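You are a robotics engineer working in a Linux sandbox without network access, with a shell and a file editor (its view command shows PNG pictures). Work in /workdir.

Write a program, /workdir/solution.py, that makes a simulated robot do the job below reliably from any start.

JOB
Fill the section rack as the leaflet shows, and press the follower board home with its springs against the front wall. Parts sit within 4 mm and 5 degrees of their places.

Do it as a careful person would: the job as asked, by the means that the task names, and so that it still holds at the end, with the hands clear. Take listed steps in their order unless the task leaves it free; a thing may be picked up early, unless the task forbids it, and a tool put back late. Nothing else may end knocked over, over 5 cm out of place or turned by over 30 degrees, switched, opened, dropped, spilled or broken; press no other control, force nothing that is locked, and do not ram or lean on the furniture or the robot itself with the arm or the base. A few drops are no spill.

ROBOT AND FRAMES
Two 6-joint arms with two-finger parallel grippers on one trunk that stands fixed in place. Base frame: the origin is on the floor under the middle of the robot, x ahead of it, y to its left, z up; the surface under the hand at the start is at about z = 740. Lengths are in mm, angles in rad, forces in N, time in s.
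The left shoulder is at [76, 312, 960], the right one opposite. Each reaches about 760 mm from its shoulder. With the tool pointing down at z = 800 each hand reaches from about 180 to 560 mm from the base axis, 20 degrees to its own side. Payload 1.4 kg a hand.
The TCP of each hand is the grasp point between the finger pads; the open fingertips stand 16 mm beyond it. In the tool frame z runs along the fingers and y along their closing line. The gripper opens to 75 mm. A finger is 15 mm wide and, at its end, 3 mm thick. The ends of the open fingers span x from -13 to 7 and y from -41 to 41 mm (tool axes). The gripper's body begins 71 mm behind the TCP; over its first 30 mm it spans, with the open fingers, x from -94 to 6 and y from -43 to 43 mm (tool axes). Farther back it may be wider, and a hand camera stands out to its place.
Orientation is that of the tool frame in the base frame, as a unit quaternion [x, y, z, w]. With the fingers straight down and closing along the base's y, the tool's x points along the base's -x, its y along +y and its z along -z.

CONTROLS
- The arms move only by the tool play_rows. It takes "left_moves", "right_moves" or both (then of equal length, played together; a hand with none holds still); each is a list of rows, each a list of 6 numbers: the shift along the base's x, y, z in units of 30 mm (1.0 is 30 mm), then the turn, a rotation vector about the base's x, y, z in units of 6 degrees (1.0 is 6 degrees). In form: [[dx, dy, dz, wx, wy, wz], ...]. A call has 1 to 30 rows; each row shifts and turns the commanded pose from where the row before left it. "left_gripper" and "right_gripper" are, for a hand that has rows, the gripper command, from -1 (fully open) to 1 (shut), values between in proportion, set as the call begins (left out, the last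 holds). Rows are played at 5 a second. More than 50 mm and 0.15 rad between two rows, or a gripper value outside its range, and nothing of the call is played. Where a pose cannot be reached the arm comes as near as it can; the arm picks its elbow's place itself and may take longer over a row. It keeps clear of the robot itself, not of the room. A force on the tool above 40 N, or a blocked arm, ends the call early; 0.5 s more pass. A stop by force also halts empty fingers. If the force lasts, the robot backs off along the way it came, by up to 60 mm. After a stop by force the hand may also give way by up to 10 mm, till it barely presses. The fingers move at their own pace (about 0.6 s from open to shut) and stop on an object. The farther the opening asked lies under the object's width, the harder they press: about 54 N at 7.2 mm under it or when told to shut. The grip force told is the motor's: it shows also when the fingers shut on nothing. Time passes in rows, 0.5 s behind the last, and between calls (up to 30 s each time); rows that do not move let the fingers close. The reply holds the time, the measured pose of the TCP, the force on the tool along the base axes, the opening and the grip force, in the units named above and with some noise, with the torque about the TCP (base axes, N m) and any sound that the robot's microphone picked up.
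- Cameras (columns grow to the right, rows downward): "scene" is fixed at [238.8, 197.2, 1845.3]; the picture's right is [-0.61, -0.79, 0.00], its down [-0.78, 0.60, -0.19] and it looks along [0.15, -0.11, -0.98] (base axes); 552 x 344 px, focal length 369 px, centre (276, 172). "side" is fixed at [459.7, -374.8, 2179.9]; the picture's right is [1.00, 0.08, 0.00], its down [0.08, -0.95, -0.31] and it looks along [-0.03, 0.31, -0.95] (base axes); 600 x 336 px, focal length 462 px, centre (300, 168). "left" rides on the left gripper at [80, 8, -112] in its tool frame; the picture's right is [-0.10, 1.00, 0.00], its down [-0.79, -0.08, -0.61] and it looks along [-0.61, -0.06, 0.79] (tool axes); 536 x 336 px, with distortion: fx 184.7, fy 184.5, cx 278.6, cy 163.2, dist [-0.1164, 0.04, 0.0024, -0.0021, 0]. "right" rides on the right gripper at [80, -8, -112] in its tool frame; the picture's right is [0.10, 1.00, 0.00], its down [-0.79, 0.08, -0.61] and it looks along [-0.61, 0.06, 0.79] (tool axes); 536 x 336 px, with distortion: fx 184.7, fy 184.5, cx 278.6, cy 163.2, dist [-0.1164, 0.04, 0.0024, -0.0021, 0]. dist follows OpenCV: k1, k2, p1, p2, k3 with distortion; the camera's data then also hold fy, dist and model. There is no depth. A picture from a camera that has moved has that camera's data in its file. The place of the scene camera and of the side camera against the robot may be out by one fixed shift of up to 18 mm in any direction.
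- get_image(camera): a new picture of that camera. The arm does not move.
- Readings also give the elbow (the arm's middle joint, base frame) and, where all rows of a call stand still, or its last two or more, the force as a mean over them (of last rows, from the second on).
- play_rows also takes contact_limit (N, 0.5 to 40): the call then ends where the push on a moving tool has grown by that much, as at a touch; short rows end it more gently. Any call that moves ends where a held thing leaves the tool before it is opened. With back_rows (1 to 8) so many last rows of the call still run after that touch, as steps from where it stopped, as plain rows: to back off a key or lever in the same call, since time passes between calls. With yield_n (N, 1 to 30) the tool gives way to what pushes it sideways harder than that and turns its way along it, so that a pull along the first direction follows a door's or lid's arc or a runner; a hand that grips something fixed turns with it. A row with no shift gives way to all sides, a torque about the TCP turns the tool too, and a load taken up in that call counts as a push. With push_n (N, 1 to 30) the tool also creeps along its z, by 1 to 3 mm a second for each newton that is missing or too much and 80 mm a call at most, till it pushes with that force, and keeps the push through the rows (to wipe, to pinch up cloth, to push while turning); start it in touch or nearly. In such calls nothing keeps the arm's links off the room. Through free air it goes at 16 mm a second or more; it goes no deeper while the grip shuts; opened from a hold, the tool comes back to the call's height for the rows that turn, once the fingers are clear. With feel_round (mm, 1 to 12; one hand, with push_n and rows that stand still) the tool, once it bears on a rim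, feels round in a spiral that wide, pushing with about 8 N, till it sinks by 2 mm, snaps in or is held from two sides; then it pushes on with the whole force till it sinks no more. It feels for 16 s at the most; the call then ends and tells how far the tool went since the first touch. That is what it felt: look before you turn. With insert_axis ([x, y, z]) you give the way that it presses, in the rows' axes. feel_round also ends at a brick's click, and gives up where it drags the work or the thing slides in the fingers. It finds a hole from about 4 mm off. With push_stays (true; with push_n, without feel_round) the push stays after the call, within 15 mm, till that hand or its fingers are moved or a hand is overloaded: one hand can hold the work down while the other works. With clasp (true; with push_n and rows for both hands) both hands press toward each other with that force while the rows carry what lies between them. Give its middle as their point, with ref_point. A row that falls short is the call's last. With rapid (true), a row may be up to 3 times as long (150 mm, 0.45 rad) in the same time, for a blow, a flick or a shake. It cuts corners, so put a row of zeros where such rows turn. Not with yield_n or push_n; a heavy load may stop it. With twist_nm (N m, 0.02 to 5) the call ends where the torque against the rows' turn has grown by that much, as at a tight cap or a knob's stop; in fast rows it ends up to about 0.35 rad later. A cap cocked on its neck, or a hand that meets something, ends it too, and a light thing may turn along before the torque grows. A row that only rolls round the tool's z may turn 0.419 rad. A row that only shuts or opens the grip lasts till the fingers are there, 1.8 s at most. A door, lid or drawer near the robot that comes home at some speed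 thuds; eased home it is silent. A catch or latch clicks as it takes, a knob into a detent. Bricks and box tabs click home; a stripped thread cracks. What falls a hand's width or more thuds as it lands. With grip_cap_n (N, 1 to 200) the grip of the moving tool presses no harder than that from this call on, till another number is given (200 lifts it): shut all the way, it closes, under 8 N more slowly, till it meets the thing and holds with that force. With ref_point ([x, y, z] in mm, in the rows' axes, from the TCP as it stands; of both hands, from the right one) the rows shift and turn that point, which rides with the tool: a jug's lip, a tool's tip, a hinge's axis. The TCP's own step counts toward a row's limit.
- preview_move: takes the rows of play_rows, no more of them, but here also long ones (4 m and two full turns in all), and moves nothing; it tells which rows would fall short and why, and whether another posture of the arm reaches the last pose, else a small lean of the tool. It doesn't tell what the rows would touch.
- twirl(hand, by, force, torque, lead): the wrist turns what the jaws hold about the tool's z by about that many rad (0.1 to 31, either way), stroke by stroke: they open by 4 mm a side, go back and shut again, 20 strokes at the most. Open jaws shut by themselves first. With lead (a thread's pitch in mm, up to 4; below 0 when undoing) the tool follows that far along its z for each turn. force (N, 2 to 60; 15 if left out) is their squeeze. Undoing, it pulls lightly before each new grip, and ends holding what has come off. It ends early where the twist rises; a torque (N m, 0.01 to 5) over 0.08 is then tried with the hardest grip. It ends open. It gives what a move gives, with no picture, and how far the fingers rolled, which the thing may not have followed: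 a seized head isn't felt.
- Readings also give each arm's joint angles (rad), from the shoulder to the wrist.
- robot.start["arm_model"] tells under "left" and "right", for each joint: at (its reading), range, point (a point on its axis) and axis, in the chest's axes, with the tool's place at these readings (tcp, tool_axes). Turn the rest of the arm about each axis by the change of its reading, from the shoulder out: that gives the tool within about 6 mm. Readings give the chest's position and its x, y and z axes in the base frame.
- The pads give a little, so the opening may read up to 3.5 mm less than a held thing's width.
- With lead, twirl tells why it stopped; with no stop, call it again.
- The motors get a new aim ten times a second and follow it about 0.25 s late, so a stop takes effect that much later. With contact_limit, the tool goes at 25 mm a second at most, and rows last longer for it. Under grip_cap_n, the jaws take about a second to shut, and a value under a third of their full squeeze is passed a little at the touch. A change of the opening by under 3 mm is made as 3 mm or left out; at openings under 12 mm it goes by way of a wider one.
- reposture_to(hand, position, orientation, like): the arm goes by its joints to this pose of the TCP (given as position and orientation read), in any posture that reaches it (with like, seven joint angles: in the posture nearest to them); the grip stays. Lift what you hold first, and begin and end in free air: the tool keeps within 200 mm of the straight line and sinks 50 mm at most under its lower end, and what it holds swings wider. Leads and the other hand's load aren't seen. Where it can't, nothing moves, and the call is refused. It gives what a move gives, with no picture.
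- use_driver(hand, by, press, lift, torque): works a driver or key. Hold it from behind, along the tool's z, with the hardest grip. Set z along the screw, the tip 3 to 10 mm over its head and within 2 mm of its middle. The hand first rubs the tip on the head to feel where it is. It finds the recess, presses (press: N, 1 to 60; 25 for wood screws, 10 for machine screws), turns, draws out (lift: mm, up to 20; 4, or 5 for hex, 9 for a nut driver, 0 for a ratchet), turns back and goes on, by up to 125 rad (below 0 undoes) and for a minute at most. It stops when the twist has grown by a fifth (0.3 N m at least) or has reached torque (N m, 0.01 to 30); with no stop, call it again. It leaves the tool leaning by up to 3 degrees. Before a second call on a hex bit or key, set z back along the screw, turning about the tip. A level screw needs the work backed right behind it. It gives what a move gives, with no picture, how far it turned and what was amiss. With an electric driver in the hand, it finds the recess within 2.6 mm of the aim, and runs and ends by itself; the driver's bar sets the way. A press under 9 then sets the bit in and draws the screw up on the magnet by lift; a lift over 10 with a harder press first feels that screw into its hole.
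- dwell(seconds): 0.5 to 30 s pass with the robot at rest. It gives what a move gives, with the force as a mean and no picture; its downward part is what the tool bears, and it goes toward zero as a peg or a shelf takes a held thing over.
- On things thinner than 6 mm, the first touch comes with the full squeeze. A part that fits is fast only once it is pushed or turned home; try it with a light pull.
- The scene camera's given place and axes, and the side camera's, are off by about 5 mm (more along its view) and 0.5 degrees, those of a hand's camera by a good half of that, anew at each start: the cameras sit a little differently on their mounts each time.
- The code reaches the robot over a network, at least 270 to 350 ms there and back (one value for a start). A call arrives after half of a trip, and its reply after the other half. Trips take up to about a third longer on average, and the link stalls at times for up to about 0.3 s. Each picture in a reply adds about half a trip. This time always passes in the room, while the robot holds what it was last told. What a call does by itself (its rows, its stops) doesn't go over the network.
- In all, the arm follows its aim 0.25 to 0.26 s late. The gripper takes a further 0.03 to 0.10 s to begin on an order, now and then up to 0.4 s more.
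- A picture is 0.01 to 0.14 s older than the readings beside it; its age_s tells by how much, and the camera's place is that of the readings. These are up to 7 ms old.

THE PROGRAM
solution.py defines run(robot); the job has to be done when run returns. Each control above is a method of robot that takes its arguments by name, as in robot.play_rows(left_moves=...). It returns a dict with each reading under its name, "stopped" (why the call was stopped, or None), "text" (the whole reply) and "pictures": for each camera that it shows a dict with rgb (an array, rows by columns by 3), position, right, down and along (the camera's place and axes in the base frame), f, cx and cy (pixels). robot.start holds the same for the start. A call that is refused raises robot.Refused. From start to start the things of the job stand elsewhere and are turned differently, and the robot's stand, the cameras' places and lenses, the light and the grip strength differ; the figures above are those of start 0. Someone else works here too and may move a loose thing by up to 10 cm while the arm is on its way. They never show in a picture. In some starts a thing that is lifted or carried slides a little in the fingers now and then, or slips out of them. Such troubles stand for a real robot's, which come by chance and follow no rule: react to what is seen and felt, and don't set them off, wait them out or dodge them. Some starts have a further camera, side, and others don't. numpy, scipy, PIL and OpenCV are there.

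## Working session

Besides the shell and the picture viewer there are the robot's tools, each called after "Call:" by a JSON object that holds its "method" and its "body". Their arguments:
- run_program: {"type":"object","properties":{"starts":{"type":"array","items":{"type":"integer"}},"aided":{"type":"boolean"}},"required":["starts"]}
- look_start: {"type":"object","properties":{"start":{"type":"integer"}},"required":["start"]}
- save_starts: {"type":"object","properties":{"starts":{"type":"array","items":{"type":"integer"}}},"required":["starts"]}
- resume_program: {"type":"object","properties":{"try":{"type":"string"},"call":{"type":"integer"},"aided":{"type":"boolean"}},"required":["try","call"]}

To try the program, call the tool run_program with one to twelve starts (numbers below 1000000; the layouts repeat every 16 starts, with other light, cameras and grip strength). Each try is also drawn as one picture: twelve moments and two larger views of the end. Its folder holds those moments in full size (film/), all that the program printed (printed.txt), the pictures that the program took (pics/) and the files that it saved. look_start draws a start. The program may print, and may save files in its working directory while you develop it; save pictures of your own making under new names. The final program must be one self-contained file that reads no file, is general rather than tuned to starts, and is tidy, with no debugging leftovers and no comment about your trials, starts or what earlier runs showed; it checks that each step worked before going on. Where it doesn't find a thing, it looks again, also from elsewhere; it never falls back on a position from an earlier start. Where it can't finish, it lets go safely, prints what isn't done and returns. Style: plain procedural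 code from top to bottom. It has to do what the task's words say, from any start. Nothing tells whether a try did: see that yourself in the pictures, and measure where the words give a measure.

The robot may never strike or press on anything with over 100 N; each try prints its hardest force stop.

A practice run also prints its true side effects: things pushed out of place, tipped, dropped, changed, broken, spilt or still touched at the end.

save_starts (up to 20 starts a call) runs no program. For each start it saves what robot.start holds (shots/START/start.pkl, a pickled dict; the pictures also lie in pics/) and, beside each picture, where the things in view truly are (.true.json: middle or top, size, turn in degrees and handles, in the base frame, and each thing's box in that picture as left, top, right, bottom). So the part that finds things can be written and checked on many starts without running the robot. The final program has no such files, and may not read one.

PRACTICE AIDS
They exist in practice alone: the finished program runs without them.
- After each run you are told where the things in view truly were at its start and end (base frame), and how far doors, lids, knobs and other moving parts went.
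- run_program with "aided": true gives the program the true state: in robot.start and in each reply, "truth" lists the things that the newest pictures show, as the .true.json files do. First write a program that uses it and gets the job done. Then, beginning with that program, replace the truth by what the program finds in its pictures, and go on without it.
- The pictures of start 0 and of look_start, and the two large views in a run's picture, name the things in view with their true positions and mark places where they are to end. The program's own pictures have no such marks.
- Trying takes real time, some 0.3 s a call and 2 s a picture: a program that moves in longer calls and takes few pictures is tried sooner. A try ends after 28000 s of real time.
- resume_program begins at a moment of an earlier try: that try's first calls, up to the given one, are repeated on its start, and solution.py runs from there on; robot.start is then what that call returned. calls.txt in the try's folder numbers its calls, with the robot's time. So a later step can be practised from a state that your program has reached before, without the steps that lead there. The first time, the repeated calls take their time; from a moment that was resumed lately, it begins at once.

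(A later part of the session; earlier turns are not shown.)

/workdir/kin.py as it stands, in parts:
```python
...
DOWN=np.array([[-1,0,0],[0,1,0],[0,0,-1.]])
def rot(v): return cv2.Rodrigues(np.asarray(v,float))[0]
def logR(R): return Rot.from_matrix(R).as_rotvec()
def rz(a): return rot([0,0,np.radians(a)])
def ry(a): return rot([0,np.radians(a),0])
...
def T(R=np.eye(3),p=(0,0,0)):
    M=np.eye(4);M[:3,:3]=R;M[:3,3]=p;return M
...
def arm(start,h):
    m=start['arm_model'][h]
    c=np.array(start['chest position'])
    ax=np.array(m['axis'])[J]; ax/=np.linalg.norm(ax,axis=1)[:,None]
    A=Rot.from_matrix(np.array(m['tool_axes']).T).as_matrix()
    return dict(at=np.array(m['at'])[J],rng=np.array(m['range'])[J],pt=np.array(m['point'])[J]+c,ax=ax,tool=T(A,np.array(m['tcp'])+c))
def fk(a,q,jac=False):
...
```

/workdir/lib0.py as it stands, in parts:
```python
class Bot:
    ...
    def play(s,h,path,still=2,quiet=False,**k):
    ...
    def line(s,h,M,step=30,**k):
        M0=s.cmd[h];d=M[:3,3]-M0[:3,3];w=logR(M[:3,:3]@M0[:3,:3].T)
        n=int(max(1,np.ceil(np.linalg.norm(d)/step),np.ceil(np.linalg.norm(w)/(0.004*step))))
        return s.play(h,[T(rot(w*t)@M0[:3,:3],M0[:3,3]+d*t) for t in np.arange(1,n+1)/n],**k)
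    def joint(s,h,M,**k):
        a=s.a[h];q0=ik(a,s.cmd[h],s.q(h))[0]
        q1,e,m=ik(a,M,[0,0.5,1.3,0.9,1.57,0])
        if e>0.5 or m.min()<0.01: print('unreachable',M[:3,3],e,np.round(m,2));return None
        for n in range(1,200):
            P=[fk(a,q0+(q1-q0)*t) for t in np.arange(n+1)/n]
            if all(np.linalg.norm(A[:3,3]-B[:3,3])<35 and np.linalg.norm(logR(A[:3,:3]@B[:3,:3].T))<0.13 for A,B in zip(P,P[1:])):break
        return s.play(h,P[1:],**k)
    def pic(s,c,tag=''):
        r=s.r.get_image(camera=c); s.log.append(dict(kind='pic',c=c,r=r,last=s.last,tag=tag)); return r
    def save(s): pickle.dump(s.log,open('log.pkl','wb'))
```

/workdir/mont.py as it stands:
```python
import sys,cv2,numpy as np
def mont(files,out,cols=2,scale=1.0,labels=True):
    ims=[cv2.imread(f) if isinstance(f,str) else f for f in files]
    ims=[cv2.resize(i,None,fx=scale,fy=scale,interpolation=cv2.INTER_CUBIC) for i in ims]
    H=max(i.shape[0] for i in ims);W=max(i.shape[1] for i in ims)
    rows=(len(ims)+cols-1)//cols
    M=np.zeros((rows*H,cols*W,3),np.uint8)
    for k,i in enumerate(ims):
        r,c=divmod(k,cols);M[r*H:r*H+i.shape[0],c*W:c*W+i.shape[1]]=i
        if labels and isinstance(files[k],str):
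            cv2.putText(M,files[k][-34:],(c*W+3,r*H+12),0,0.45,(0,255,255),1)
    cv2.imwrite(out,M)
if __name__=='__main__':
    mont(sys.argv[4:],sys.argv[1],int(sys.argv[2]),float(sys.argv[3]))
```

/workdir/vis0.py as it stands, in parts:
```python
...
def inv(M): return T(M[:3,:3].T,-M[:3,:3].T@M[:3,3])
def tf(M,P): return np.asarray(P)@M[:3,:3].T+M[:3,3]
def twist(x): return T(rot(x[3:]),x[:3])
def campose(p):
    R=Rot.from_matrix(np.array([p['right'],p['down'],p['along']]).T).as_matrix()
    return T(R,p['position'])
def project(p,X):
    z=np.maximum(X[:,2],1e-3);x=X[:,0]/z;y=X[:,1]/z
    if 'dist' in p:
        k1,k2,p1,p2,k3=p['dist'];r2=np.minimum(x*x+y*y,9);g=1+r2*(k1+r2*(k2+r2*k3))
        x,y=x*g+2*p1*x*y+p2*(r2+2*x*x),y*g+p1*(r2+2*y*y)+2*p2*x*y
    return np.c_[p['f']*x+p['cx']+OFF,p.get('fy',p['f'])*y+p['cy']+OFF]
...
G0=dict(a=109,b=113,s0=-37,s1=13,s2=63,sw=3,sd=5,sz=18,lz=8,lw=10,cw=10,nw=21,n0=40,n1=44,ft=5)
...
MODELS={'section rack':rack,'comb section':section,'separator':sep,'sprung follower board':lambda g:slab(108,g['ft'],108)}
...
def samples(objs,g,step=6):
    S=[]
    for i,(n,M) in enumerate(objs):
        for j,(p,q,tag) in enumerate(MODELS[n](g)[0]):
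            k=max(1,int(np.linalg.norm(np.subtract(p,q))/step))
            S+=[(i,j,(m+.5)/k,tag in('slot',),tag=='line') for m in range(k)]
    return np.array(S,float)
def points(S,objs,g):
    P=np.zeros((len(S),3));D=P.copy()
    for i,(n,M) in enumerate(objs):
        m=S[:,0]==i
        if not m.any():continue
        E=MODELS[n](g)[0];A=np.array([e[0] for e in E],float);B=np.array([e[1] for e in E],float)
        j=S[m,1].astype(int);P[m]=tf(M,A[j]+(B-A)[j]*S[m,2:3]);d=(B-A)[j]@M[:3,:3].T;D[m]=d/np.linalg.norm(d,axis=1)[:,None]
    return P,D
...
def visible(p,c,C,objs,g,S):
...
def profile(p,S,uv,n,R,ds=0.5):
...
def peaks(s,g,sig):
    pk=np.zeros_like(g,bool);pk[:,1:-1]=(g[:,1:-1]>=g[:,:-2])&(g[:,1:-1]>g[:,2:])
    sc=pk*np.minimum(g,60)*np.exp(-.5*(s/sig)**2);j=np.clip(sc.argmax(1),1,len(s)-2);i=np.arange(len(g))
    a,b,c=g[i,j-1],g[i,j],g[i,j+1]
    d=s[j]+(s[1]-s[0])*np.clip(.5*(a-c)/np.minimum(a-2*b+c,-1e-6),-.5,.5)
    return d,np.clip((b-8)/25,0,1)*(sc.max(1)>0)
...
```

View /workdir/v/a.png

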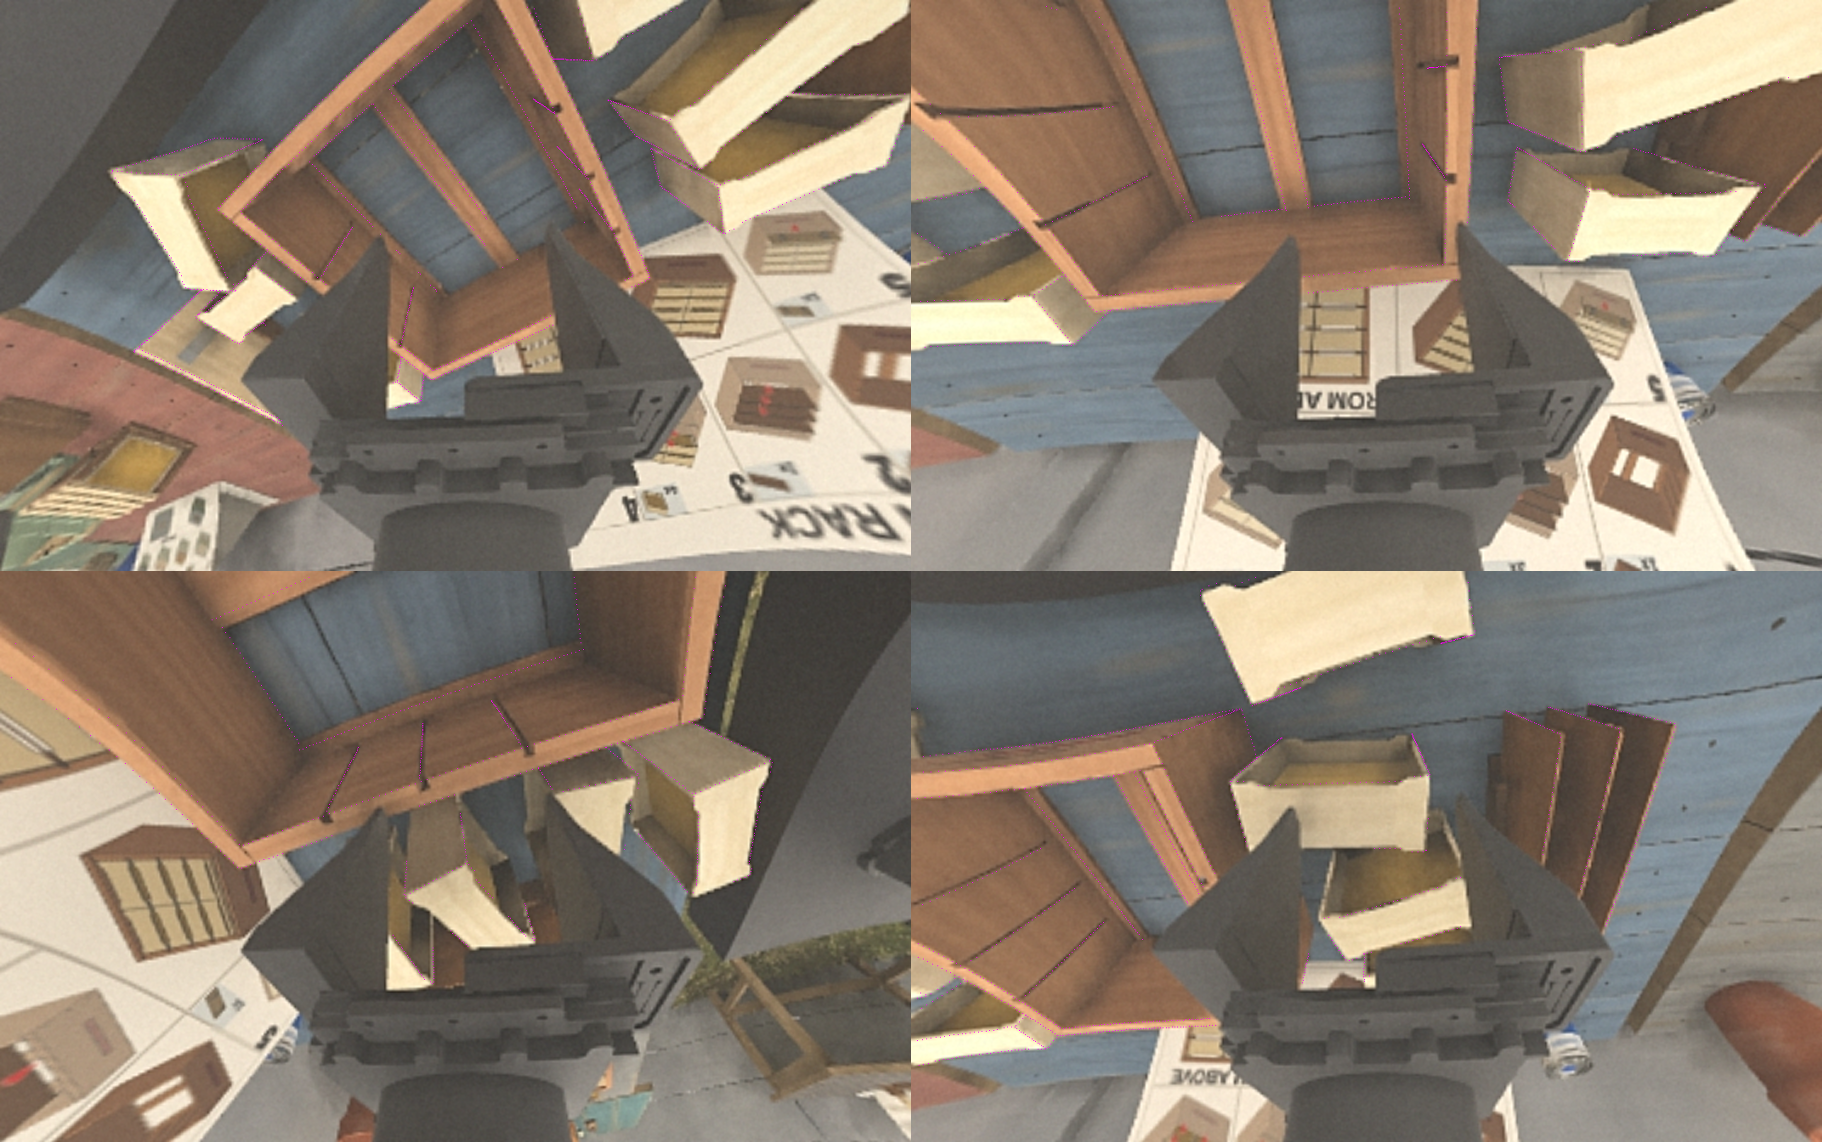

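```bash
cd /workdir; cat > t2.py <<'E'
import vis0
from vis0 import *
out,objs=pickle.load(open('fit5.pkl','rb'))
out=[o for i,o in enumerate(out) if i not in(5,9)]
g=dict(G0);names=['a','b','s0','s1','s2','lw','cw','nw','ft','lz']
Cs=[o[2] for o in out]
for it,R in enumerate((5,4,3,2,2,2)):
    S0=samples(objs,g,5);obs=[]
    for (c,p,_,_,_),C in zip(out,Cs):
        S,P,uv,n=visible(p,c,C,objs,g,S0);s,gr=profile(p,S,uv,n,R);d,w=peaks(s,gr,R*.8);obs.append((S,uv+n*d[:,None],n,w))
    SA=np.vstack([o[0] for o in obs]);idx=np.cumsum([0]+[len(o[0]) for o in obs])
    nc=len(Cs)*6;no=len(objs)*6
    def unpack(x):
        g2=dict(g);g2.update({k:g[k]+x[nc+no+i] for i,k in enumerate(names)})
        return [C@twist(x[6*i:6*i+6]) for i,C in enumerate(Cs)],[[n,M@twist(x[nc+6*i:nc+6*i+6])] for i,(n,M) in enumerate(objs)],g2
    def f(x):
        C2,o2,g2=unpack(x);P,_=points(SA,o2,g2);r=[]
        for i,(S,tg,n,w) in enumerate(obs):
            r.append(w*((project(out[i][1],tf(inv(C2[i]),P[idx[i]:idx[i+1]]))-tg-x[-2:])*n).sum(1))
        xo=x[nc:nc+no].reshape(-1,6)
        pr=np.array([[1,1,20,2000,2000,50] if n[:3]=='sec' else [.3,.3,20,2000,2000,20] if n[0]=='c' else [.3,.3,20,20,200,20] for n,_ in objs])
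        return np.r_[np.concatenate(r),(xo*pr).ravel(),x[nc+no:]*.05]
    x=np.zeros(nc+no+len(names)+2)
    r=f(x);sc=np.r_[np.tile([1,1,1,.005,.005,.005],len(Cs)+len(objs)),np.ones(len(names)+2)]
    Jm=np.array([(f(np.eye(len(x))[i]*sc[i]*.01)-r)/.01 for i in range(len(x))]).T
    for k in range(6):
        rr=r+Jm@x;w=1/(1+(rr/.5)**2);w[idx[-1]:]=1
        x=-np.linalg.solve(Jm.T@(Jm*w[:,None]),Jm.T@(r*w))
    x*=sc
    Cs,objs,g=unpack(x)
    print({k:round(g[k],2) for k in names},np.median(np.abs(rr[:idx[-1]])),x[-2:])
for n,M in objs:print(n,np.round(M[:3,3],1),np.round(Rot.from_matrix(M[:3,:3]).as_euler('ZYX',degrees=True),2))
# residual by tag
tags={}
for S,e in zip(SA,rr):
    n=objs[int(S[0])][0];tags.setdefault((n,MODELS[n](g)[0][int(S[1])][2]),[]).append(e)
for k,v in tags.items():print(k,len(v),round(np.median(np.abs(v)),2))
pickle.dump(([(o[0],o[1],C,o[3],o[4]) for o,C in zip(out,Cs)],objs,g),open('ba5.pkl','wb'))
E
time python3 t2.py
cat > t3.py <<'E'
from vis0 import *
out,objs,g=pickle.load(open('ba5.pkl','rb'))
st=pickle.load(open('shots/5/start.pkl','rb'))
for h in('left','right'):
    a=arm(st,h);D=[o for o in out if o[0]==h]
    for mode in(0,1):
        def res(x):
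            r=[]
            for c,p,C,tool,last in D:
                q=np.array(last[h+'_joint angles'])[J]
                F,Jc=fk(a,q,True)
                dq=x[:6].copy()
                if mode:
                    q2,q3,q4=q[1],q[1]+q[2],q[1]+q[2]+q[3]
                    dq[1]+=x[12]*(np.sin(q2)*.5+.35*np.sin(q3));dq[2]+=x[13]*np.sin(q3);dq[3]+=x[14]*np.sin(q4)
                Cm=fk(a,q+dq)@inv(F)@campose(p)@twist(x[6:12])
                E=inv(C)@Cm;r+=list(E[:3,3])+list(np.degrees(logR(E[:3,:3]))*3)
            return np.r_[r,x[6:9]/3*.5,x[9:12]/.005*.5,x[:6]/.05*.5,x[12:]/.03*.5]
        s=least_squares(res,np.zeros(15),loss='soft_l1')
        print(h,mode,np.round(np.degrees(s.x[:6]),2),np.round(s.x[6:9],1),np.round(np.degrees(s.x[9:]),2))
        r=res(s.x)[:6*len(D)].reshape(-1,6)/[1,1,1,3,3,3];print('rms',np.round(r.std(0),2))
    print(np.round(r,1))
E
python3 t3.py
```

```text
{'a': np.float64(108.7), 'b': np.float64(113.79), 's0': np.float64(-40.31), 's1': np.float64(11.09), 's2': np.float64(62.4), 'lw': np.float64(15.1), 'cw': np.float64(13.77), 'nw': np.float64(19.79), 'ft': np.float64(5.2), 'lz': np.float64(6.6)} 0.2465133156705528 [0.32170113 0.31493741]
{'a': np.float64(108.67), 'b': np.float64(113.94), 's0': np.float64(-40.4), 's1': np.float64(11.06), 's2': np.float64(62.41), 'lw': np.float64(15.86), 'cw': np.float64(14.01), 'nw': np.float64(19.59), 'ft': np.float64(5.2), 'lz': np.float64(5.82)} 0.2087264910656778 [0.59725311 0.43162232]
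{'a': np.float64(108.68), 'b': np.float64(113.97), 's0': np.float64(-40.42), 's1': np.float64(11.06), 's2': np.float64(62.41), 'lw': np.float64(15.82), 'cw': np.float64(14.04), 'nw': np.float64(19.55), 'ft': np.float64(5.2), 'lz': np.float64(5.71)} 0.19943984153382532 [0.62476377 0.40573765]
{'a': np.float64(108.68), 'b': np.float64(113.98), 's0': np.float64(-40.42), 's1': np.float64(11.07), 's2': np.float64(62.41), 'lw': np.float64(15.85), 'cw': np.float64(14.03), 'nw': np.float64(19.51), 'ft': np.float64(5.21), 'lz': np.float64(5.78)} 0.1767729520384861 [0.6327173  0.41711673]
{'a': np.float64(108.68), 'b': np.float64(113.97), 's0': np.float64(-40.41), 's1': np.float64(11.07), 's2': np.float64(62.41), 'lw': np.float64(15.85), 'cw': np.float64(14.03), 'nw': np.float64(19.5), 'ft': np.float64(5.21), 'lz': np.float64(5.78)} 0.17354619509108649 [0.66603466 0.42934101]
{'a': np.float64(108.67), 'b': np.float64(113.97), 's0': np.float64(-40.41), 's1': np.float64(11.08), 's2': np.float64(62.42), 'lw': np.float64(15.85), 'cw': np.float64(14.02), 'nw': np.float64(19.49), 'ft': np.float64(5.22), 'lz': np.float64(5.8)} 0.17266181688192062 [0.66909683 0.45331957]
section rack [359.9  40.2 740.1] [-8.998e+01  1.000e-02  1.000e-02]
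separator [375.3 440.4 748. ] [0.19 0.12 0.88]
separator [375.3 407.5 748. ] [-0.19 -0.26 -0.24]
separator [375.3 370.  748. ] [-0.13 -0.27 -1.81]
comb section [463.1 286.2 740. ] [-9.253e+01 -4.000e-02 -1.000e-02]
comb section [ 491.3 -180.1  740. ] [ 8.521e+01 -4.000e-02 -2.000e-02]
comb section [379.2 270.8 740. ] [-7.608e+01 -5.000e-02  2.000e-02]
comb section [ 393.9 -193.1  740. ] [-8.082e+01  1.000e-02  1.000e-02]
comb section [292.1 239.3 740. ] [-9.622e+01 -3.000e-02 -2.000e-02]
comb section [ 305.1 -166.3  740. ] [-8.973e+01 -1.000e-02 -2.000e-02]
comb section [194.9 262.3 739.9] [-8.072e+01 -0.000e+00 -3.000e-02]
comb section [ 229.8 -140.1  740.1] [-3.822e+01 -3.000e-02  1.000e-02]
sprung follower board [ 375.  -309.7  748. ] [-1.799e+02  1.100e-01 -1.200e-01]
('section rack', 'out') 1310 0.13
('section rack', 'in') 1346 0.16
('section rack', 'bar') 576 0.13
('section rack', 'ledge') 540 0.13
('section rack', 'floor') 204 0.17
('section rack', 'slot') 699 0.16
('comb section', 'top') 2382 0.29
('comb section', 'vert') 1897 0.22
('comb section', 'foot') 193 0.17
('sprung follower board', 'top') 530 0.13
('sprung follower board', 'foot') 201 0.16
('sprung follower board', 'vert') 271 0.17
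('separator', 'line') 601 0.13
('separator', 'vert') 239 0.25
('section rack', 'vert') 165 0.15
('section rack', 'foot') 169 0.05
left 0 [-1.02  2.7  -5.24  7.11  0.37 -1.1 ] [ 2.1 -0.5 11.8] [ 0.16 -0.08 -0.13  0.    0.    0.  ]
rms [5.96 5.23 4.57 0.33 0.36 0.36]
left 1 [-1.03  4.36 -5.21  6.39  0.47 -1.14] [2.4 1.2 7.6] [ 0.18 -0.18 -0.22 -2.1   0.33 -3.46]
rms [5.91 4.99 4.22 0.44 0.37 0.36]
[[-6.7 -0.5  1.2 -0.6 -0.4 -0. ]
 [-5.3 -1.4  0.5  0.  -0.4 -0.6]
 [-0.4 -4.4 -0.1  0.1 -0.4 -0.4]
 [ 0.8 -7.2 -0.2 -0.2 -0.5 -0.2]
 [ 2.3 -6.1 -0.9 -0.2 -0.4 -0.2]
 [-1.9  1.8  0.9  0.4  0.3 -0.2]
 [-6.7  4.   4.5 -0.4 -0.1  0.4]
 [-8.1  2.8  3.7 -0.6  0.   0.3]
 [ 0.7  1.3 -2.4  0.8  0.1 -0.2]
 [ 2.2 -1.3 -0.3  0.6  0.1 -0.1]
 [-2.2  8.6 -2.4  0.   0.3  0.4]
 [ 9.6 -7.  -2.   0.5  0.4  0.2]
 [ 9.9  9.1 14.  -0.5  0.7  0.2]
 [ 9.9  0.5 -3.4  0.2  0.5  0.9]]
right 0 [-0.11 -1.55  2.12 -2.39 -0.26 -3.08] [-0.6  1.8  1.7] [ 0.75 -0.01 -0.03  0.    0.    0.  ]
rms [0.36 0.51 0.4  0.05 0.18 0.17]
right 1 [-0.09 -1.86  1.47 -2.2  -0.28 -3.06] [-0.7  1.3  2.3] [ 0.71 -0.04 -0.05  0.64  0.63 -0.01]
rms [0.34 0.39 0.4  0.09 0.18 0.16]
[[ 0.3  0.5  0.2  0.1 -0.  -0. ]
 [ 0.2 -0.7  0.4 -0.1  0.1 -0.1]
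 [-0.6  0.3 -0.3  0.1  0.2 -0. ]
 [-0.4  0.   0.1 -0.1  0.1  0.3]
 [ 0.1  0.1 -0.8 -0.2 -0.   0.1]
 [ 0.3 -0.3  0.1 -0.  -0.4 -0.2]]
real	0m7.608s
user	0m8.556s
sys	0m0.147s
```

```bash
cd /workdir; sed -i 's/^OFF=0.0/OFF=-0.5/' vis0.py; cat > t3.py <<'E'
from vis0 import *
out,objs,g=pickle.load(open('ba5.pkl','rb'))
st=pickle.load(open('shots/5/start.pkl','rb'))
for h in('left','right'):
    a=arm(st,h);D=[o for o in out if o[0]==h]
    if h=='left':D=D[:12]+D[13:]
    for mode in(0,1,2):
        def res(x):
            r=[]
            for c,p,C,tool,last in D:
                q=np.array(last[h+'_joint angles'])[J]
                F,Jc=fk(a,q,True)
                dq=x[:6].copy()
                if mode>=1:
                    q2,q3,q4=q[1],q[1]+q[2],q[1]+q[2]+q[3]
                    dq[1]+=x[12]*(np.sin(q2)*.5+.35*np.sin(q3));dq[2]+=x[13]*np.sin(q3);dq[3]+=x[14]*np.sin(q4)
                if mode>=2: dq+=x[18:24]*(q-a['at'])
                Cm=T(p=x[15:18])@fk(a,q+dq)@inv(F)@campose(p)@twist(x[6:12])
                E=inv(C)@Cm;r+=list(C[:3,:3]@E[:3,3])+list(C[:3,:3]@np.degrees(logR(E[:3,:3]))*3)
            return np.r_[r,x[6:9]/3*.5,x[9:12]/.005*.5,x[:6]/.05*.5,x[12:15]/.03*.5,x[15:18]/20*.5,x[18:]/.02*.5]
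        s=least_squares(res,np.zeros(24),loss='soft_l1')
        print(h,mode,np.round(np.degrees(s.x[:6]),2),np.round(s.x[6:9],1),np.round(np.degrees(s.x[9:15]),2),np.round(s.x[15:18],1),np.round(s.x[18:],3))
        r=res(s.x)[:6*len(D)].reshape(-1,6)/[1,1,1,3,3,3];print('rms',np.round(r.std(0),2))
        if mode==0:print(np.round(r,1))
E
python3 t2.py | sed -n 6,7p; python3 t3.py
```

```text
{'a': np.float64(108.67), 'b': np.float64(114.01), 's0': np.float64(-40.41), 's1': np.float64(11.07), 's2': np.float64(62.4), 'lw': np.float64(15.86), 'cw': np.float64(14.02), 'nw': np.float64(19.57), 'ft': np.float64(5.21), 'lz': np.float64(5.77)} 0.18063167505018196 [ 0.12792741 -0.17130632]
section rack [360.   40.3 740.1] [-8.995e+01  2.000e-02 -0.000e+00]
left 0 [0.39 0.22 0.81 3.98 0.39 0.31] [4.6 4.1 1. ] [-0.18 -0.06 -0.17 -0.   -0.   -0.  ] [20.8  2.  -1.4] [0. 0. 0. 0. 0. 0.]
rms [0.54 0.61 0.75 0.34 0.19 0.2 ]
[[ 0.1  0.7 -0.6 -0.4 -0.2 -0.2]
 [ 0.2  0.1 -0.2 -0.3  0.   0.2]
 [-0.1  0.6  0.2 -0.2  0.2  0.1]
 [-0.2 -0.8 -1.  -0.2  0.2 -0.1]
 [ 0.2  0.   0.3 -0.1 -0.2  0. ]
 [ 1.6 -0.4 -0.   0.1  0.2  0.4]
 [-0.1 -0.6  0.8 -0.3  0.2 -0.3]
 [-0.2 -0.3  1.2 -0.5  0.3 -0.1]
 [-0.1  0.9  0.2  0.2  0.2  0.2]
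 [-1.   0.9 -0.9  0.2  0.1  0.1]
 [-0.1 -0.2  0.6  0.3 -0.1 -0. ]
 [-0.2  0.2 -1.5  0.5  0.5  0.1]
 [ 0.5 -1.   0.3  0.6  0.1 -0.3]]
left 1 [ 0.37 -0.06 -0.03  4.1   0.41  0.29] [4.7 4.2 1.1] [-0.17 -0.07 -0.18  0.28  0.97  0.21] [20.9  1.6 -2.1] [0. 0. 0. 0. 0. 0.]
rms [0.51 0.66 0.71 0.32 0.2  0.2 ]
left 2 [ 0.33  0.19 -0.74  4.33  0.44  0.23] [4.7 3.4 1.7] [-0.17 -0.08 -0.19  0.37  1.42  0.43] [20.1  1.6 -0.5] [-0.002  0.001  0.006  0.013  0.001 -0.005]
rms [0.44 0.61 0.73 0.31 0.19 0.14]
right 0 [ 0.22 -0.89  1.23 -2.02 -0.33 -2.71] [-0.7 -1.3  4.1] [ 0.63 -0.11 -0.1   0.   -0.   -0.  ] [-1.9 -1.6  3.2] [0. 0. 0. 0. 0. 0.]
rms [0.28 0.23 0.38 0.06 0.12 0.1 ]
[[ 0.3  0.4  0.  -0.1 -0.  -0. ]
 [-0.2 -0.  -0.3  0.   0.   0.1]
 [-0.1 -0.2  0.1  0.1  0.   0.1]
 [ 0.2  0.   0.3 -0.  -0.1 -0.2]
 [ 0.2 -0.3  0.4 -0.  -0.1 -0.1]
 [-0.5  0.2 -0.7 -0.1  0.2 -0. ]]
right 1 [ 0.22 -1.17  1.27 -1.7  -0.35 -2.72] [-0.7 -1.2  4. ] [ 0.61 -0.12 -0.11  0.39 -0.26  0.55] [-1.8 -1.6  1.8] [0. 0. 0. 0. 0. 0.]
rms [0.27 0.23 0.38 0.06 0.12 0.1 ]
right 2 [ 0.3  -0.96  0.76 -1.24 -0.3  -2.57] [-0.7 -0.6  3.5] [ 0.57 -0.08 -0.07 -0.03 -0.46  0.36] [-2.9 -2.2 -1.5] [-0.011  0.005 -0.    -0.008 -0.011 -0.001]
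rms [0.24 0.22 0.25 0.06 0.11 0.08]
```

```bash
cd /workdir; cat > aik.py <<'E'
from kin import *
# analytic geometry of the arm from the model
st=pickle.load(open('shots/1/start.pkl','rb'))
if __name__=='__main__':
  for h in('left','right'):
    a=arm(st,h)
    q=np.array([0,0,np.pi/2,np.pi/2,np.pi/2,0.])
    M=np.eye(4)
    for i in range(6):
        print(h,i,np.round(M[:3,:3]@a['pt'][i]+M[:3,3],2),np.round(M[:3,:3]@a['ax'][i],3),np.round(a['rng'][i],3))
        R=rot(a['ax'][i]*(q[i]-a['at'][i]));M=M@T(R,a['pt'][i]-R@a['pt'][i])
    print(np.round(fk(a,q),3))
E
python3 aik.py
```

```text
left 0 [ 59.9 300.1 919. ] [ 0.  0. -1.] [-2.583  3.019]
left 1 [ 79.88 300.07 959.9 ] [0. 1. 0.] [-1.536  2.059]
left 2 [  79.9   300.1  1223.95] [ 0.  1. -0.] [0.035 3.054]
left 3 [ 324.92  300.08 1283.89] [ 0.  1. -0.] [-1.536  1.536]
left 4 [ 364.39  300.07 1209.94] [ 1. -0.  0.] [0.035 3.107]
left 5 [ 324.91  300.11 1174.59] [-0. -0.  1.] [-2.059  2.059]
[[-1.000000e+00  0.000000e+00  0.000000e+00  2.809220e+02]
 [ 0.000000e+00  1.000000e+00  0.000000e+00  3.000570e+02]
 [-0.000000e+00  0.000000e+00 -1.000000e+00  1.043605e+03]
 [ 0.000000e+00  0.000000e+00  0.000000e+00  1.000000e+00]]
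right 0 [  59.9 -299.9  919. ] [0. 0. 1.] [-2.583  3.019]
right 1 [  79.91 -299.92  959.9 ] [-0.  1.  0.] [-1.536  2.059]
right 2 [  79.88 -299.87 1223.89] [-0.  1.  0.] [0.035 3.054]
right 3 [ 324.86 -299.9  1283.86] [-0.  1. -0.] [-1.536  1.536]
right 4 [ 364.39 -299.86 1209.91] [-1. -0.  0.] [0.035 3.107]
right 5 [ 324.87 -299.88 1174.56] [-0. -0. -1.] [-2.059  2.059]
[[-1.00000e+00 -0.00000e+00 -0.00000e+00  2.80907e+02]
 [-0.00000e+00  1.00000e+00 -0.00000e+00 -2.99877e+02]
 [ 0.00000e+00 -0.00000e+00 -1.00000e+00  1.04358e+03]
 [ 0.00000e+00  0.00000e+00  0.00000e+00  1.00000e+00]]
```

```bash
cd /workdir; cat > aik.py <<'E'
from kin import *
LO=np.array([-2.583,-1.536,.035,-1.536,.035,-2.059]);HI=np.array([3.019,2.059,3.054,1.536,3.107,2.059])
def aik(h,M):
    s=1 if h=='left' else -1
    R=M[...,:3,:3];W=M[...,:3,3]-R@np.array([44.,0,166.35])-np.array([59.9,300*s,959.9])
    hd=np.arctan2(W[...,1],W[...,0]);c,n=np.cos(hd),np.sin(hd)
    d=R[...,2];dr=d[...,0]*c+d[...,1]*n;dt=-d[...,0]*n+d[...,1]*c
    th=np.arctan2(dr,-d[...,2])
    r=np.hypot(W[...,0],W[...,1])-20-74*np.sin(th);z=W[...,2]+74*np.cos(th)
    L1,L2=264,np.hypot(245,60);D=np.hypot(r,z)
    ce=(D*D-L1*L1-L2*L2)/(2*L1*L2);e=np.arccos(np.clip(ce,-1,1))
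    q2=np.arctan2(r,z)-np.arctan2(L2*np.sin(e),L1+L2*np.cos(e));q3=e+np.arctan2(60,245)
    q4=np.pi-th-q2-q3;q5=np.pi/2+s*np.arcsin(dt)
    x0=np.stack([-np.cos(th)*c,-np.cos(th)*n,-np.sin(th)],-1)
    q6=-s*np.arctan2((np.cross(x0,R[...,0])*d).sum(-1),(x0*R[...,0]).sum(-1))
    q=np.stack([-s*hd,q2,q3,q4,q5,q6],-1)
    m=np.minimum(q-LO,HI-q).min(-1)
    return q,np.minimum(m,(L1+L2-D)/100)
if __name__=='__main__':
    st=pickle.load(open('shots/1/start.pkl','rb'));rng=np.random.default_rng(0)
    for h in('left','right'):
        a=arm(st,h)
        for _ in range(3):
            q=np.array([0,.6,1.2,.6,1.57,0])+rng.normal(0,.4,6);print(np.round(aik(h,fk(a,q))[0]-q,3))
E
python3 aik.py; cat > t4.py <<'E'
from aik import *
import json
PH=np.arange(-75,76,5)
def grasps():
    G=[];K=[]
    for flip in(0,180):
        for ph in PH:
            # section frame: x long, y thickness, z up from its foot. ph>0: tool points toward +x after flip
            u=-min(abs(ph),40)*np.sign(ph)*1.0*0
            G.append(T(rz(flip))@T(ry(-ph)@DOWN,[u,0,108-2]));K.append((flip,ph))
    return np.array(G),K
G,K=grasps()
def best(h,Ms):
    m=np.min([aik(h,M@G)[1] for M in Ms],0)
    out=[]
    for lim in(0,15,30,45,60,75):
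        k=[i for i,(f,p) in enumerate(K) if abs(p)<=lim]
        if m[k].max()>.04:return '%2d'%lim
    return '--'
for s in range(16):
    T_=json.load(open(f'shots/{s}/pics/000_side.true.json'))['things']
    rk=[t for t in T_ if t['name']=='section rack'][0];Rk=T(rz(rk['yaw']),rk['centre'][:2]+[740])
    print('%2d'%s,'(%d,%4d,%4d)'%(*rk['centre'][:2],rk['yaw']),end=' place ')
    for y in(88,36.7,-14.7,-65.4):
        for x in(-54.3,54.3):
            print('/'.join(best(h,[Rk@T(p=(x,y,z)) for z in(6,60,122)]) for h in('left','right')),end=' ')
        print('|',end=' ')
    print('pick',end=' ')
    for t in T_:
        if t['name']=='comb section':
            M=T(rz(t['yaw']),t['centre'][:2]+[740])
            print('/'.join(best(h,[M@T(p=(0,0,z)) for z in(0,30)]) for h in('left','right')),end=' ')
    print()
E
python3 t4.py
```

```text
[-0. -0.  0. -0.  0. -0.]
[-0.    -0.001  0.001 -0.001 -0.    -0.   ]
[-0.  0.  0. -0.  0. -0.]
[ 0.  0. -0.  0. -0.  0.]
[ 0. -0.  0.  0.  0.  0.]
[ 0. -0.  0.  0.  0.  0.]
 0 (501,  31,   3) place 15/45 30/60 | 15/30 30/60 | 30/30 45/45 | 30/15 60/45 | pick 30/-- --/--  0/-- 60/ 0  0/60 45/ 0  0/60  0/ 0 
 1 (486,  77, -90) place 60/-- 60/75 | 30/75 30/60 |  0/60 30/45 |  0/45 15/30 | pick  0/-- 75/30  0/-- 45/ 0  0/75 45/ 0  0/45  0/ 0 
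 2 (481,  37, -99) place --/75 --/60 | 45/60 45/45 | 15/45 15/30 |  0/45 15/15 | pick 15/-- --/45  0/75 75/ 0  0/60 60/ 0  0/45 30/ 0 
 3 (448, -11, -81) place 45/60 60/60 | 30/30 45/30 | 15/30 30/ 0 | 15/15 30/ 0 | pick  0/-- --/--  0/60 60/ 0  0/45 45/ 0  0/30 15/ 0 
 4 (440, 129, -89) place 30/75 30/60 |  0/60 15/45 |  0/60 15/30 |  0/45  0/30 | pick 15/-- 75/30  0/75 30/ 0  0/75 15/ 0  0/60  0/ 0 
 5 (360,  40, -90) place  0/45 30/30 |  0/30 15/15 |  0/30 15/15 |  0/15  0/ 0 | pick  0/75 60/ 0  0/60 45/ 0  0/30 30/ 0  0/30 15/ 0 
 6 (401, 150, -86) place  0/75 15/60 |  0/60 15/45 |  0/60  0/30 |  0/45  0/30 | pick 15/-- 45/30  0/-- 30/ 0  0/75 15/ 0  0/75  0/ 0 
 7 (451,  54, -93) place 45/75 45/60 | 15/60 30/30 |  0/45 30/30 |  0/30 15/15 | pick  0/-- 75/--  0/75 45/ 0  0/45 30/ 0  0/30  0/ 0 
 8 (406, -10, 169) place 45/15 15/ 0 | 30/15 15/ 0 | 30/30 15/15 | 30/45  0/15 | pick  0/75 --/ 0  0/45 --/ 0  0/45 45/ 0  0/45 30/ 0 
 9 (506,  78, -96) place --/-- --/75 | --/75 45/60 | 15/60 30/45 |  0/45 15/30 | pick  0/-- 75/30  0/-- 45/ 0  0/75 30/ 0  0/60  0/ 0 
10 (441, -26, -86) place 30/45 60/30 | 30/30 45/15 | 15/30 30/ 0 | 15/15 30/ 0 | pick 15/-- --/ 0  0/60 75/ 0  0/45 60/ 0  0/30 45/ 0 
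11 (453,  83, -88) place 30/75 30/45 | 15/60 30/45 |  0/45 15/30 |  0/45 15/15 | pick 15/-- 75/30  0/-- 45/ 0  0/60 15/ 0  0/30  0/ 0 
12 (495, -64, -86) place 75/75 75/-- | 45/45 60/45 | 30/15 60/15 | 30/15 45/ 0 | pick --/-- --/-- 15/-- --/ 0  0/45 75/ 0  0/30 45/ 0 
13 (431,  11, -87) place 15/60 60/30 | 15/45 45/15 | 15/30 30/15 |  0/15 15/ 0 | pick  0/-- --/ 0  0/60 60/ 0  0/45 45/ 0  0/30 30/ 0 
14 (400, -49, -92) place 30/45 60/15 | 30/30 45/ 0 | 15/15 30/ 0 | 15/15 30/ 0 | pick  0/60 --/ 0  0/45 60/ 0  0/30 60/ 0  0/15 45/ 0 
15 (485, 102, -94) place --/-- 60/75 | 45/75 30/60 |  0/60 15/45 |  0/45  0/30 | pick --/-- --/--  0/-- 75/--  0/-- 30/ 0  0/60 15/ 0 
```

```bash
cd /workdir; cat > t5.py <<'E'
from aik import *
np.set_printoptions(linewidth=200,suppress=True)
L=pickle.load(open('runs/004_start5/log.pkl','rb'))
prev={}
for k,e in enumerate([e for e in L if e['kind']=='move']):
    h=e['h'];r=e['r'];qc=aik(h,e['cmd'])[0];qm=np.array(r[h+'_joint angles'])[J]
    if h in prev and (k<24 or k%2==0): print(h[0],'dq',np.round(np.degrees(qc-prev[h]),1),'err',np.round(np.degrees(qm-qc),2))
    prev[h]=qc
E
python3 t5.py; python3 - <<'E'
import cv2,sys
sys.path.insert(0,'/workdir')
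from mont import mont
P='/workdir/runs/004_start5/pics/'
def crop(f,x,y,w=70,h=50,k=8): return cv2.resize(cv2.imread(P+f)[y:y+h,x:x+w],None,fx=k,fy=k,interpolation=cv2.INTER_CUBIC)
mont([crop('010_left.png',275,12),crop('013_left.png',235,20),crop('018_left.png',175,105),crop('055_right.png',225,80,140,100,4),crop('055_right.png',310,90,140,100,4),crop('018_left.png',340,80,140,100,4)],'/workdir/v/a.png',3)
E
```

```text
l dq [-3.4  4.   6.1 -5.3 -0.9 26.7] err [ 0.32 -1.36 -0.64  0.65  0.13 -0.89]
l dq [ -5.4  14.4 -21.1   6.7  -0.   -5.4] err [ 0.32 -1.57  1.56 -1.12  0.18  0.72]
l dq [-6.8  4.7 -8.3  3.5 -0.  -6.8] err [-0.04 -1.76  1.75 -1.17  0.3   0.88]
l dq [-4.6 -4.6  8.1 -3.5  0.  -4.6] err [ 0.13  1.65 -0.38  0.42  0.41  0.82]
l dq [  3.1 -23.2  36.3 -13.    0.   63.1] err [-0.4   1.43 -0.71  0.63  0.3  -0.75]
l dq [-6.3 -6.   8.  -2.  -0.  13.7] err [ 0.67  1.4  -0.72  0.55  0.41 -0.84]
l dq [  29.8   26.1  -39.    12.8    0.  -140.2] err [-0.38 -1.42  1.13 -0.77  0.01  0.92]
l dq [  3.3   8.7 -15.    6.4   0.    3.3] err [-0.08 -1.99  2.07 -1.26  0.01 -0.77]
l dq [ -3.5 -17.2  26.7  -9.4  -0.  -33.5] err [ 0.62  1.73 -0.85  0.74  0.13  0.99]
l dq [-38.8 -29.1  40.8 -11.7  -0.   81.2] err [ 0.64  1.19 -0.77  0.75  0.58 -0.68]
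l dq [ -1.3  11.1 -10.5  -0.6   0.   -1.3] err [ 0.38 -0.82  1.22  0.08  0.58  0.38]
l dq [  4.1 -32.8  29.4 -11.9   2.6   3.2] err [ 0.02  0.07  0.   -0.11 -0.03 -0.03]
l dq [-27.4  44.  -47.2  18.4  -2.6 -26.5] err [ 0.35 -2.12  2.58 -3.53  0.19  1.55]
l dq [-16.5   0.2  -0.3   0.1   0.   73.5] err [ 2.32 -1.06  0.75 -1.45  2.02  1.13]
l dq [ 10.3 -23.5  28.5 -14.3  -3.8 -79.4] err [-0.2   0.46  0.42 -2.09  0.23  2.02]
r dq [ 15.1  16.2  -1.7 -14.5   0.   15.1] err [-0.34 -0.6   0.87  0.95  0.3  -0.97]
r dq [  2.7 -15.6  19.6  -4.    0.    2.7] err [-0.7   0.86 -0.7   0.9   0.18 -0.81]
r dq [ -0.5  21.5 -25.7   4.2  -0.   -0.5] err [-0.17 -1.11  1.14 -0.74  0.18 -0.17]
r dq [-10.7 -23.   29.8  -6.8   0.   79.3] err [ 0.54  1.17 -0.83  0.88  0.3  -0.76]
r dq [-8.   1.9 -2.1  0.2  0.  -8. ] err [ 0.49 -0.76  1.02  0.57  0.53  0.67]
r dq [25.1 -3.9  3.1  3.7 19.8 25.6] err [-0.16  1.17 -0.83 -0.61 -1.29 -0.7 ]
l dq [ 37.2  26.7 -42.5  25.    3.8  36.9] err [ 0.3  -2.    2.32 -3.57  0.53 -0.1 ]
l dq [-0.1  0.3 -0.5  0.2  0.  -0.1] err [ 0.36 -2.05  2.49 -3.68  0.58  0.07]
l dq [-0.1  0.3 -0.5  0.2  0.  -0.1] err [ 0.35 -2.17  2.56 -3.69  0.58  0.06]
l dq [-0.1  0.3 -0.5  0.2  0.  -0.1] err [ 0.4  -2.07  2.42 -3.6   0.58  0.17]
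l dq [-0.1  0.4 -0.5  0.2  0.  -0.1] err [ 0.5  -2.25  2.81 -3.74  0.58  0.28]
l dq [ 0.1 -0.4  0.5 -0.2 -0.   0.1] err [ 0.5  -1.85  2.01 -3.57  0.58  0.28]
l dq [ 0.1 -0.4  0.5 -0.2 -0.   0.1] err [ 0.4  -1.03  0.82 -3.2   0.58  0.17]
l dq [ 0.1 -0.3  0.5 -0.2 -0.   0.1] err [ 0.35 -0.34  0.27 -2.72  0.58  0.18]
l dq [ 0.1 -0.3  0.5 -0.2 -0.   0.1] err [ 0.24  0.24  0.32 -2.37  0.58  0.07]
l dq [-0.2 -0.1  0.1 -0.   0.  -0.2] err [ 0.34  0.67  0.58 -2.15  0.58  0.23]
l dq [-0.2 -0.1  0.1 -0.   0.  -0.2] err [ 0.65  0.84  0.38 -2.06  0.58  0.53]
l dq [-0.2 -0.1  0.1 -0.   0.  -0.2] err [ 0.84  0.9   0.25 -2.09  0.58  0.96]
l dq [-0.2 -0.1  0.1 -0.   0.  -0.2] err [ 0.86  1.    0.41 -2.07  0.58  1.26]
l dq [ 0.2  0.1 -0.1  0.  -0.   0.2] err [ 0.58  0.89  0.52 -2.07  0.7   1.26]
l dq [ 0.2  0.1 -0.1  0.  -0.   0.2] err [ 0.38  0.72  0.76 -2.15  0.7   0.84]
l dq [ 0.2  0.1 -0.1  0.  -0.   0.2] err [ 0.13  0.56  1.13 -2.35  0.7   0.53]
l dq [ 0.2  0.1 -0.1  0.  -0.   0.2] err [-0.17  0.27  1.39 -2.32  0.7   0.11]
l dq [ 0.  -0.  -0.3  0.3  0.   0. ] err [-0.21  0.21  1.7  -2.69  0.7   0.02]
l dq [ 0.  -0.  -0.3  0.3  0.   0. ] err [-0.1   0.26  2.31 -3.29  0.7   0.02]
l dq [ 0.  -0.  -0.3  0.3  0.   0. ] err [-0.1   0.19  2.41 -3.61  0.7   0.02]
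l dq [ 0.  -0.  -0.3  0.3  0.   0. ] err [-0.1   0.23  2.63 -3.7   0.7   0.02]
l dq [ 0.   0.   0.3 -0.3  0.   0. ] err [ 0.02  0.23  2.06 -3.41  0.7   0.02]
l dq [ 0.   0.   0.3 -0.3  0.   0. ] err [ 0.02  0.19  1.43 -2.86  0.7   0.02]
l dq [ 0.   0.   0.3 -0.3  0.   0. ] err [ 0.02  0.09  0.82 -2.26  0.7   0.13]
l dq [ 0.   0.   0.3 -0.3  0.   0. ] err [ 0.02  0.04  0.21 -2.    0.7   0.13]
```

View /workdir/v/a.png

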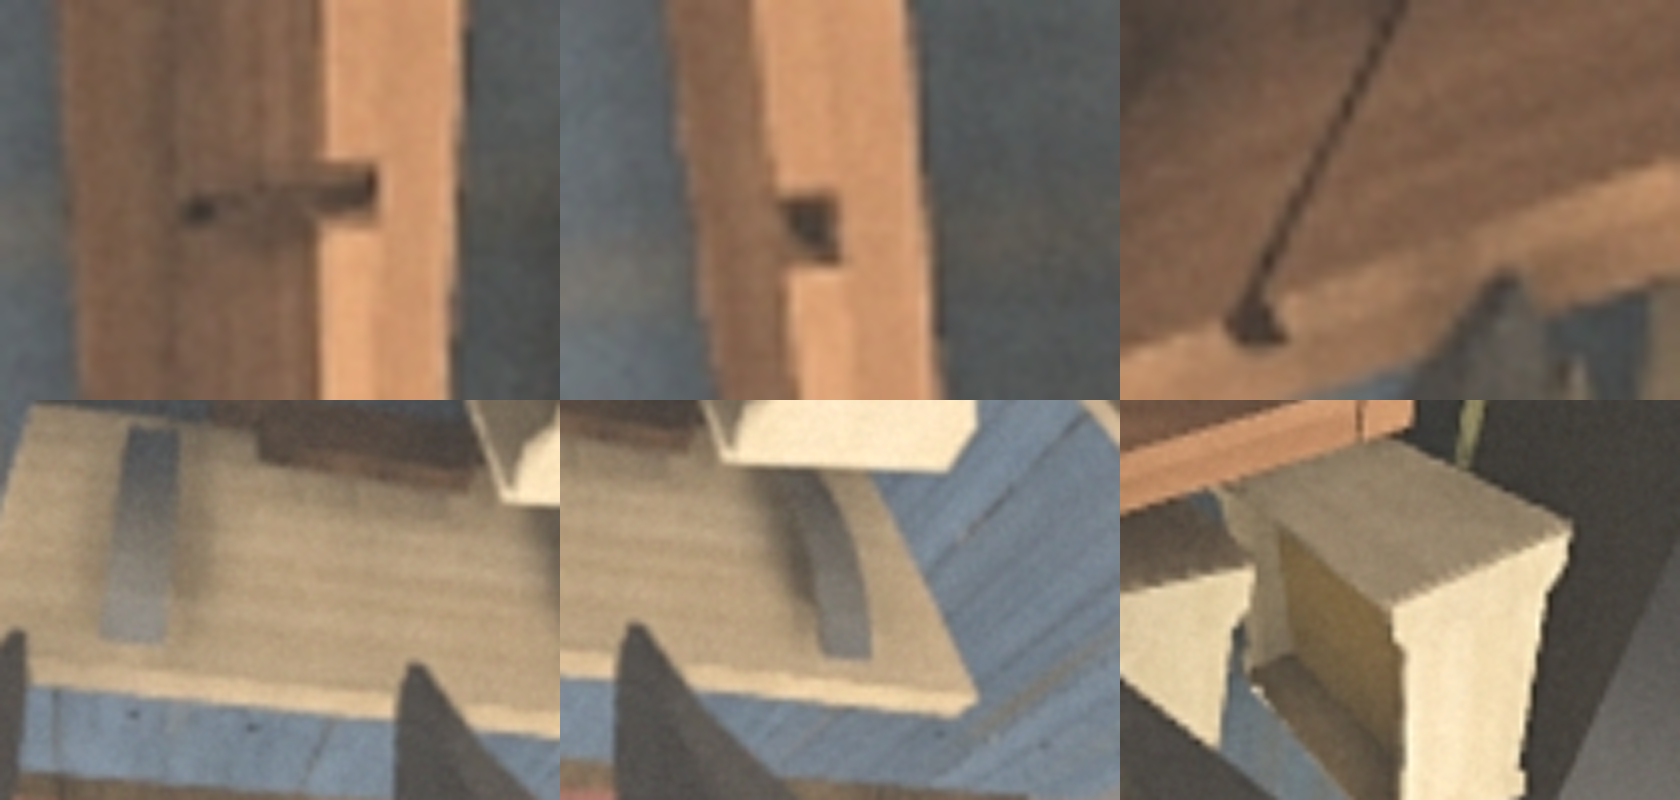

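```bash
cd /workdir; cat > ex.py <<'E'
def run(robot):
    b=Bot(robot)
    print(robot.preview_move(left_moves=[[1,0,0,0,0,0]]*3))
    print(robot.preview_move(left_moves=[[5,0,0,0,0,0]]*3))
    # right hand shows itself, left looks
    b.joint('right',T(rz(60)@ry(-40)@DOWN,[360,-60,1000]))
    b.joint('left',T(rz(-70)@ry(-50)@DOWN,[330,110,980])); b.pic('left'); b.pic('right'); b.pic('scene')
    b.joint('right',T(rz(0)@ry(-10)@DOWN,[330,-40,980])); b.pic('left'); b.pic('scene')
    b.play('right',[b.cmd['right']]*4,right_gripper=1); b.pic('left');b.pic('right'); b.pic('scene')
    b.play('right',[b.cmd['right']]*4,right_gripper=0); b.pic('right')
    b.joint('right',T(rz(90)@DOWN,[330,0,960])); b.pic('left'); b.pic('scene')
    b.joint('left',T(rz(0)@DOWN,[200,560,950])); b.pic('scene')
    b.joint('left',T(rz(90)@DOWN,[200,560,950])); b.pic('scene')
    b.play('left',[b.cmd['left']]*4,left_gripper=1); b.pic('scene');b.pic('left')
    r=robot.reposture_to(hand='left',position=[300,400,950],orientation=[0,1,0,0]);print(r['text'][:600])
    b.last=r;b.cmd['left']=T(DOWN,[300,400,950])
    for d in(20,-40,40,-20):
        M=b.cmd['left'].copy();M[:3,3]+=d;b.line('left',M)
    b.save()
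E
cat kin.py lib0.py ex.py > solution.py
```

```text
(no output)
```

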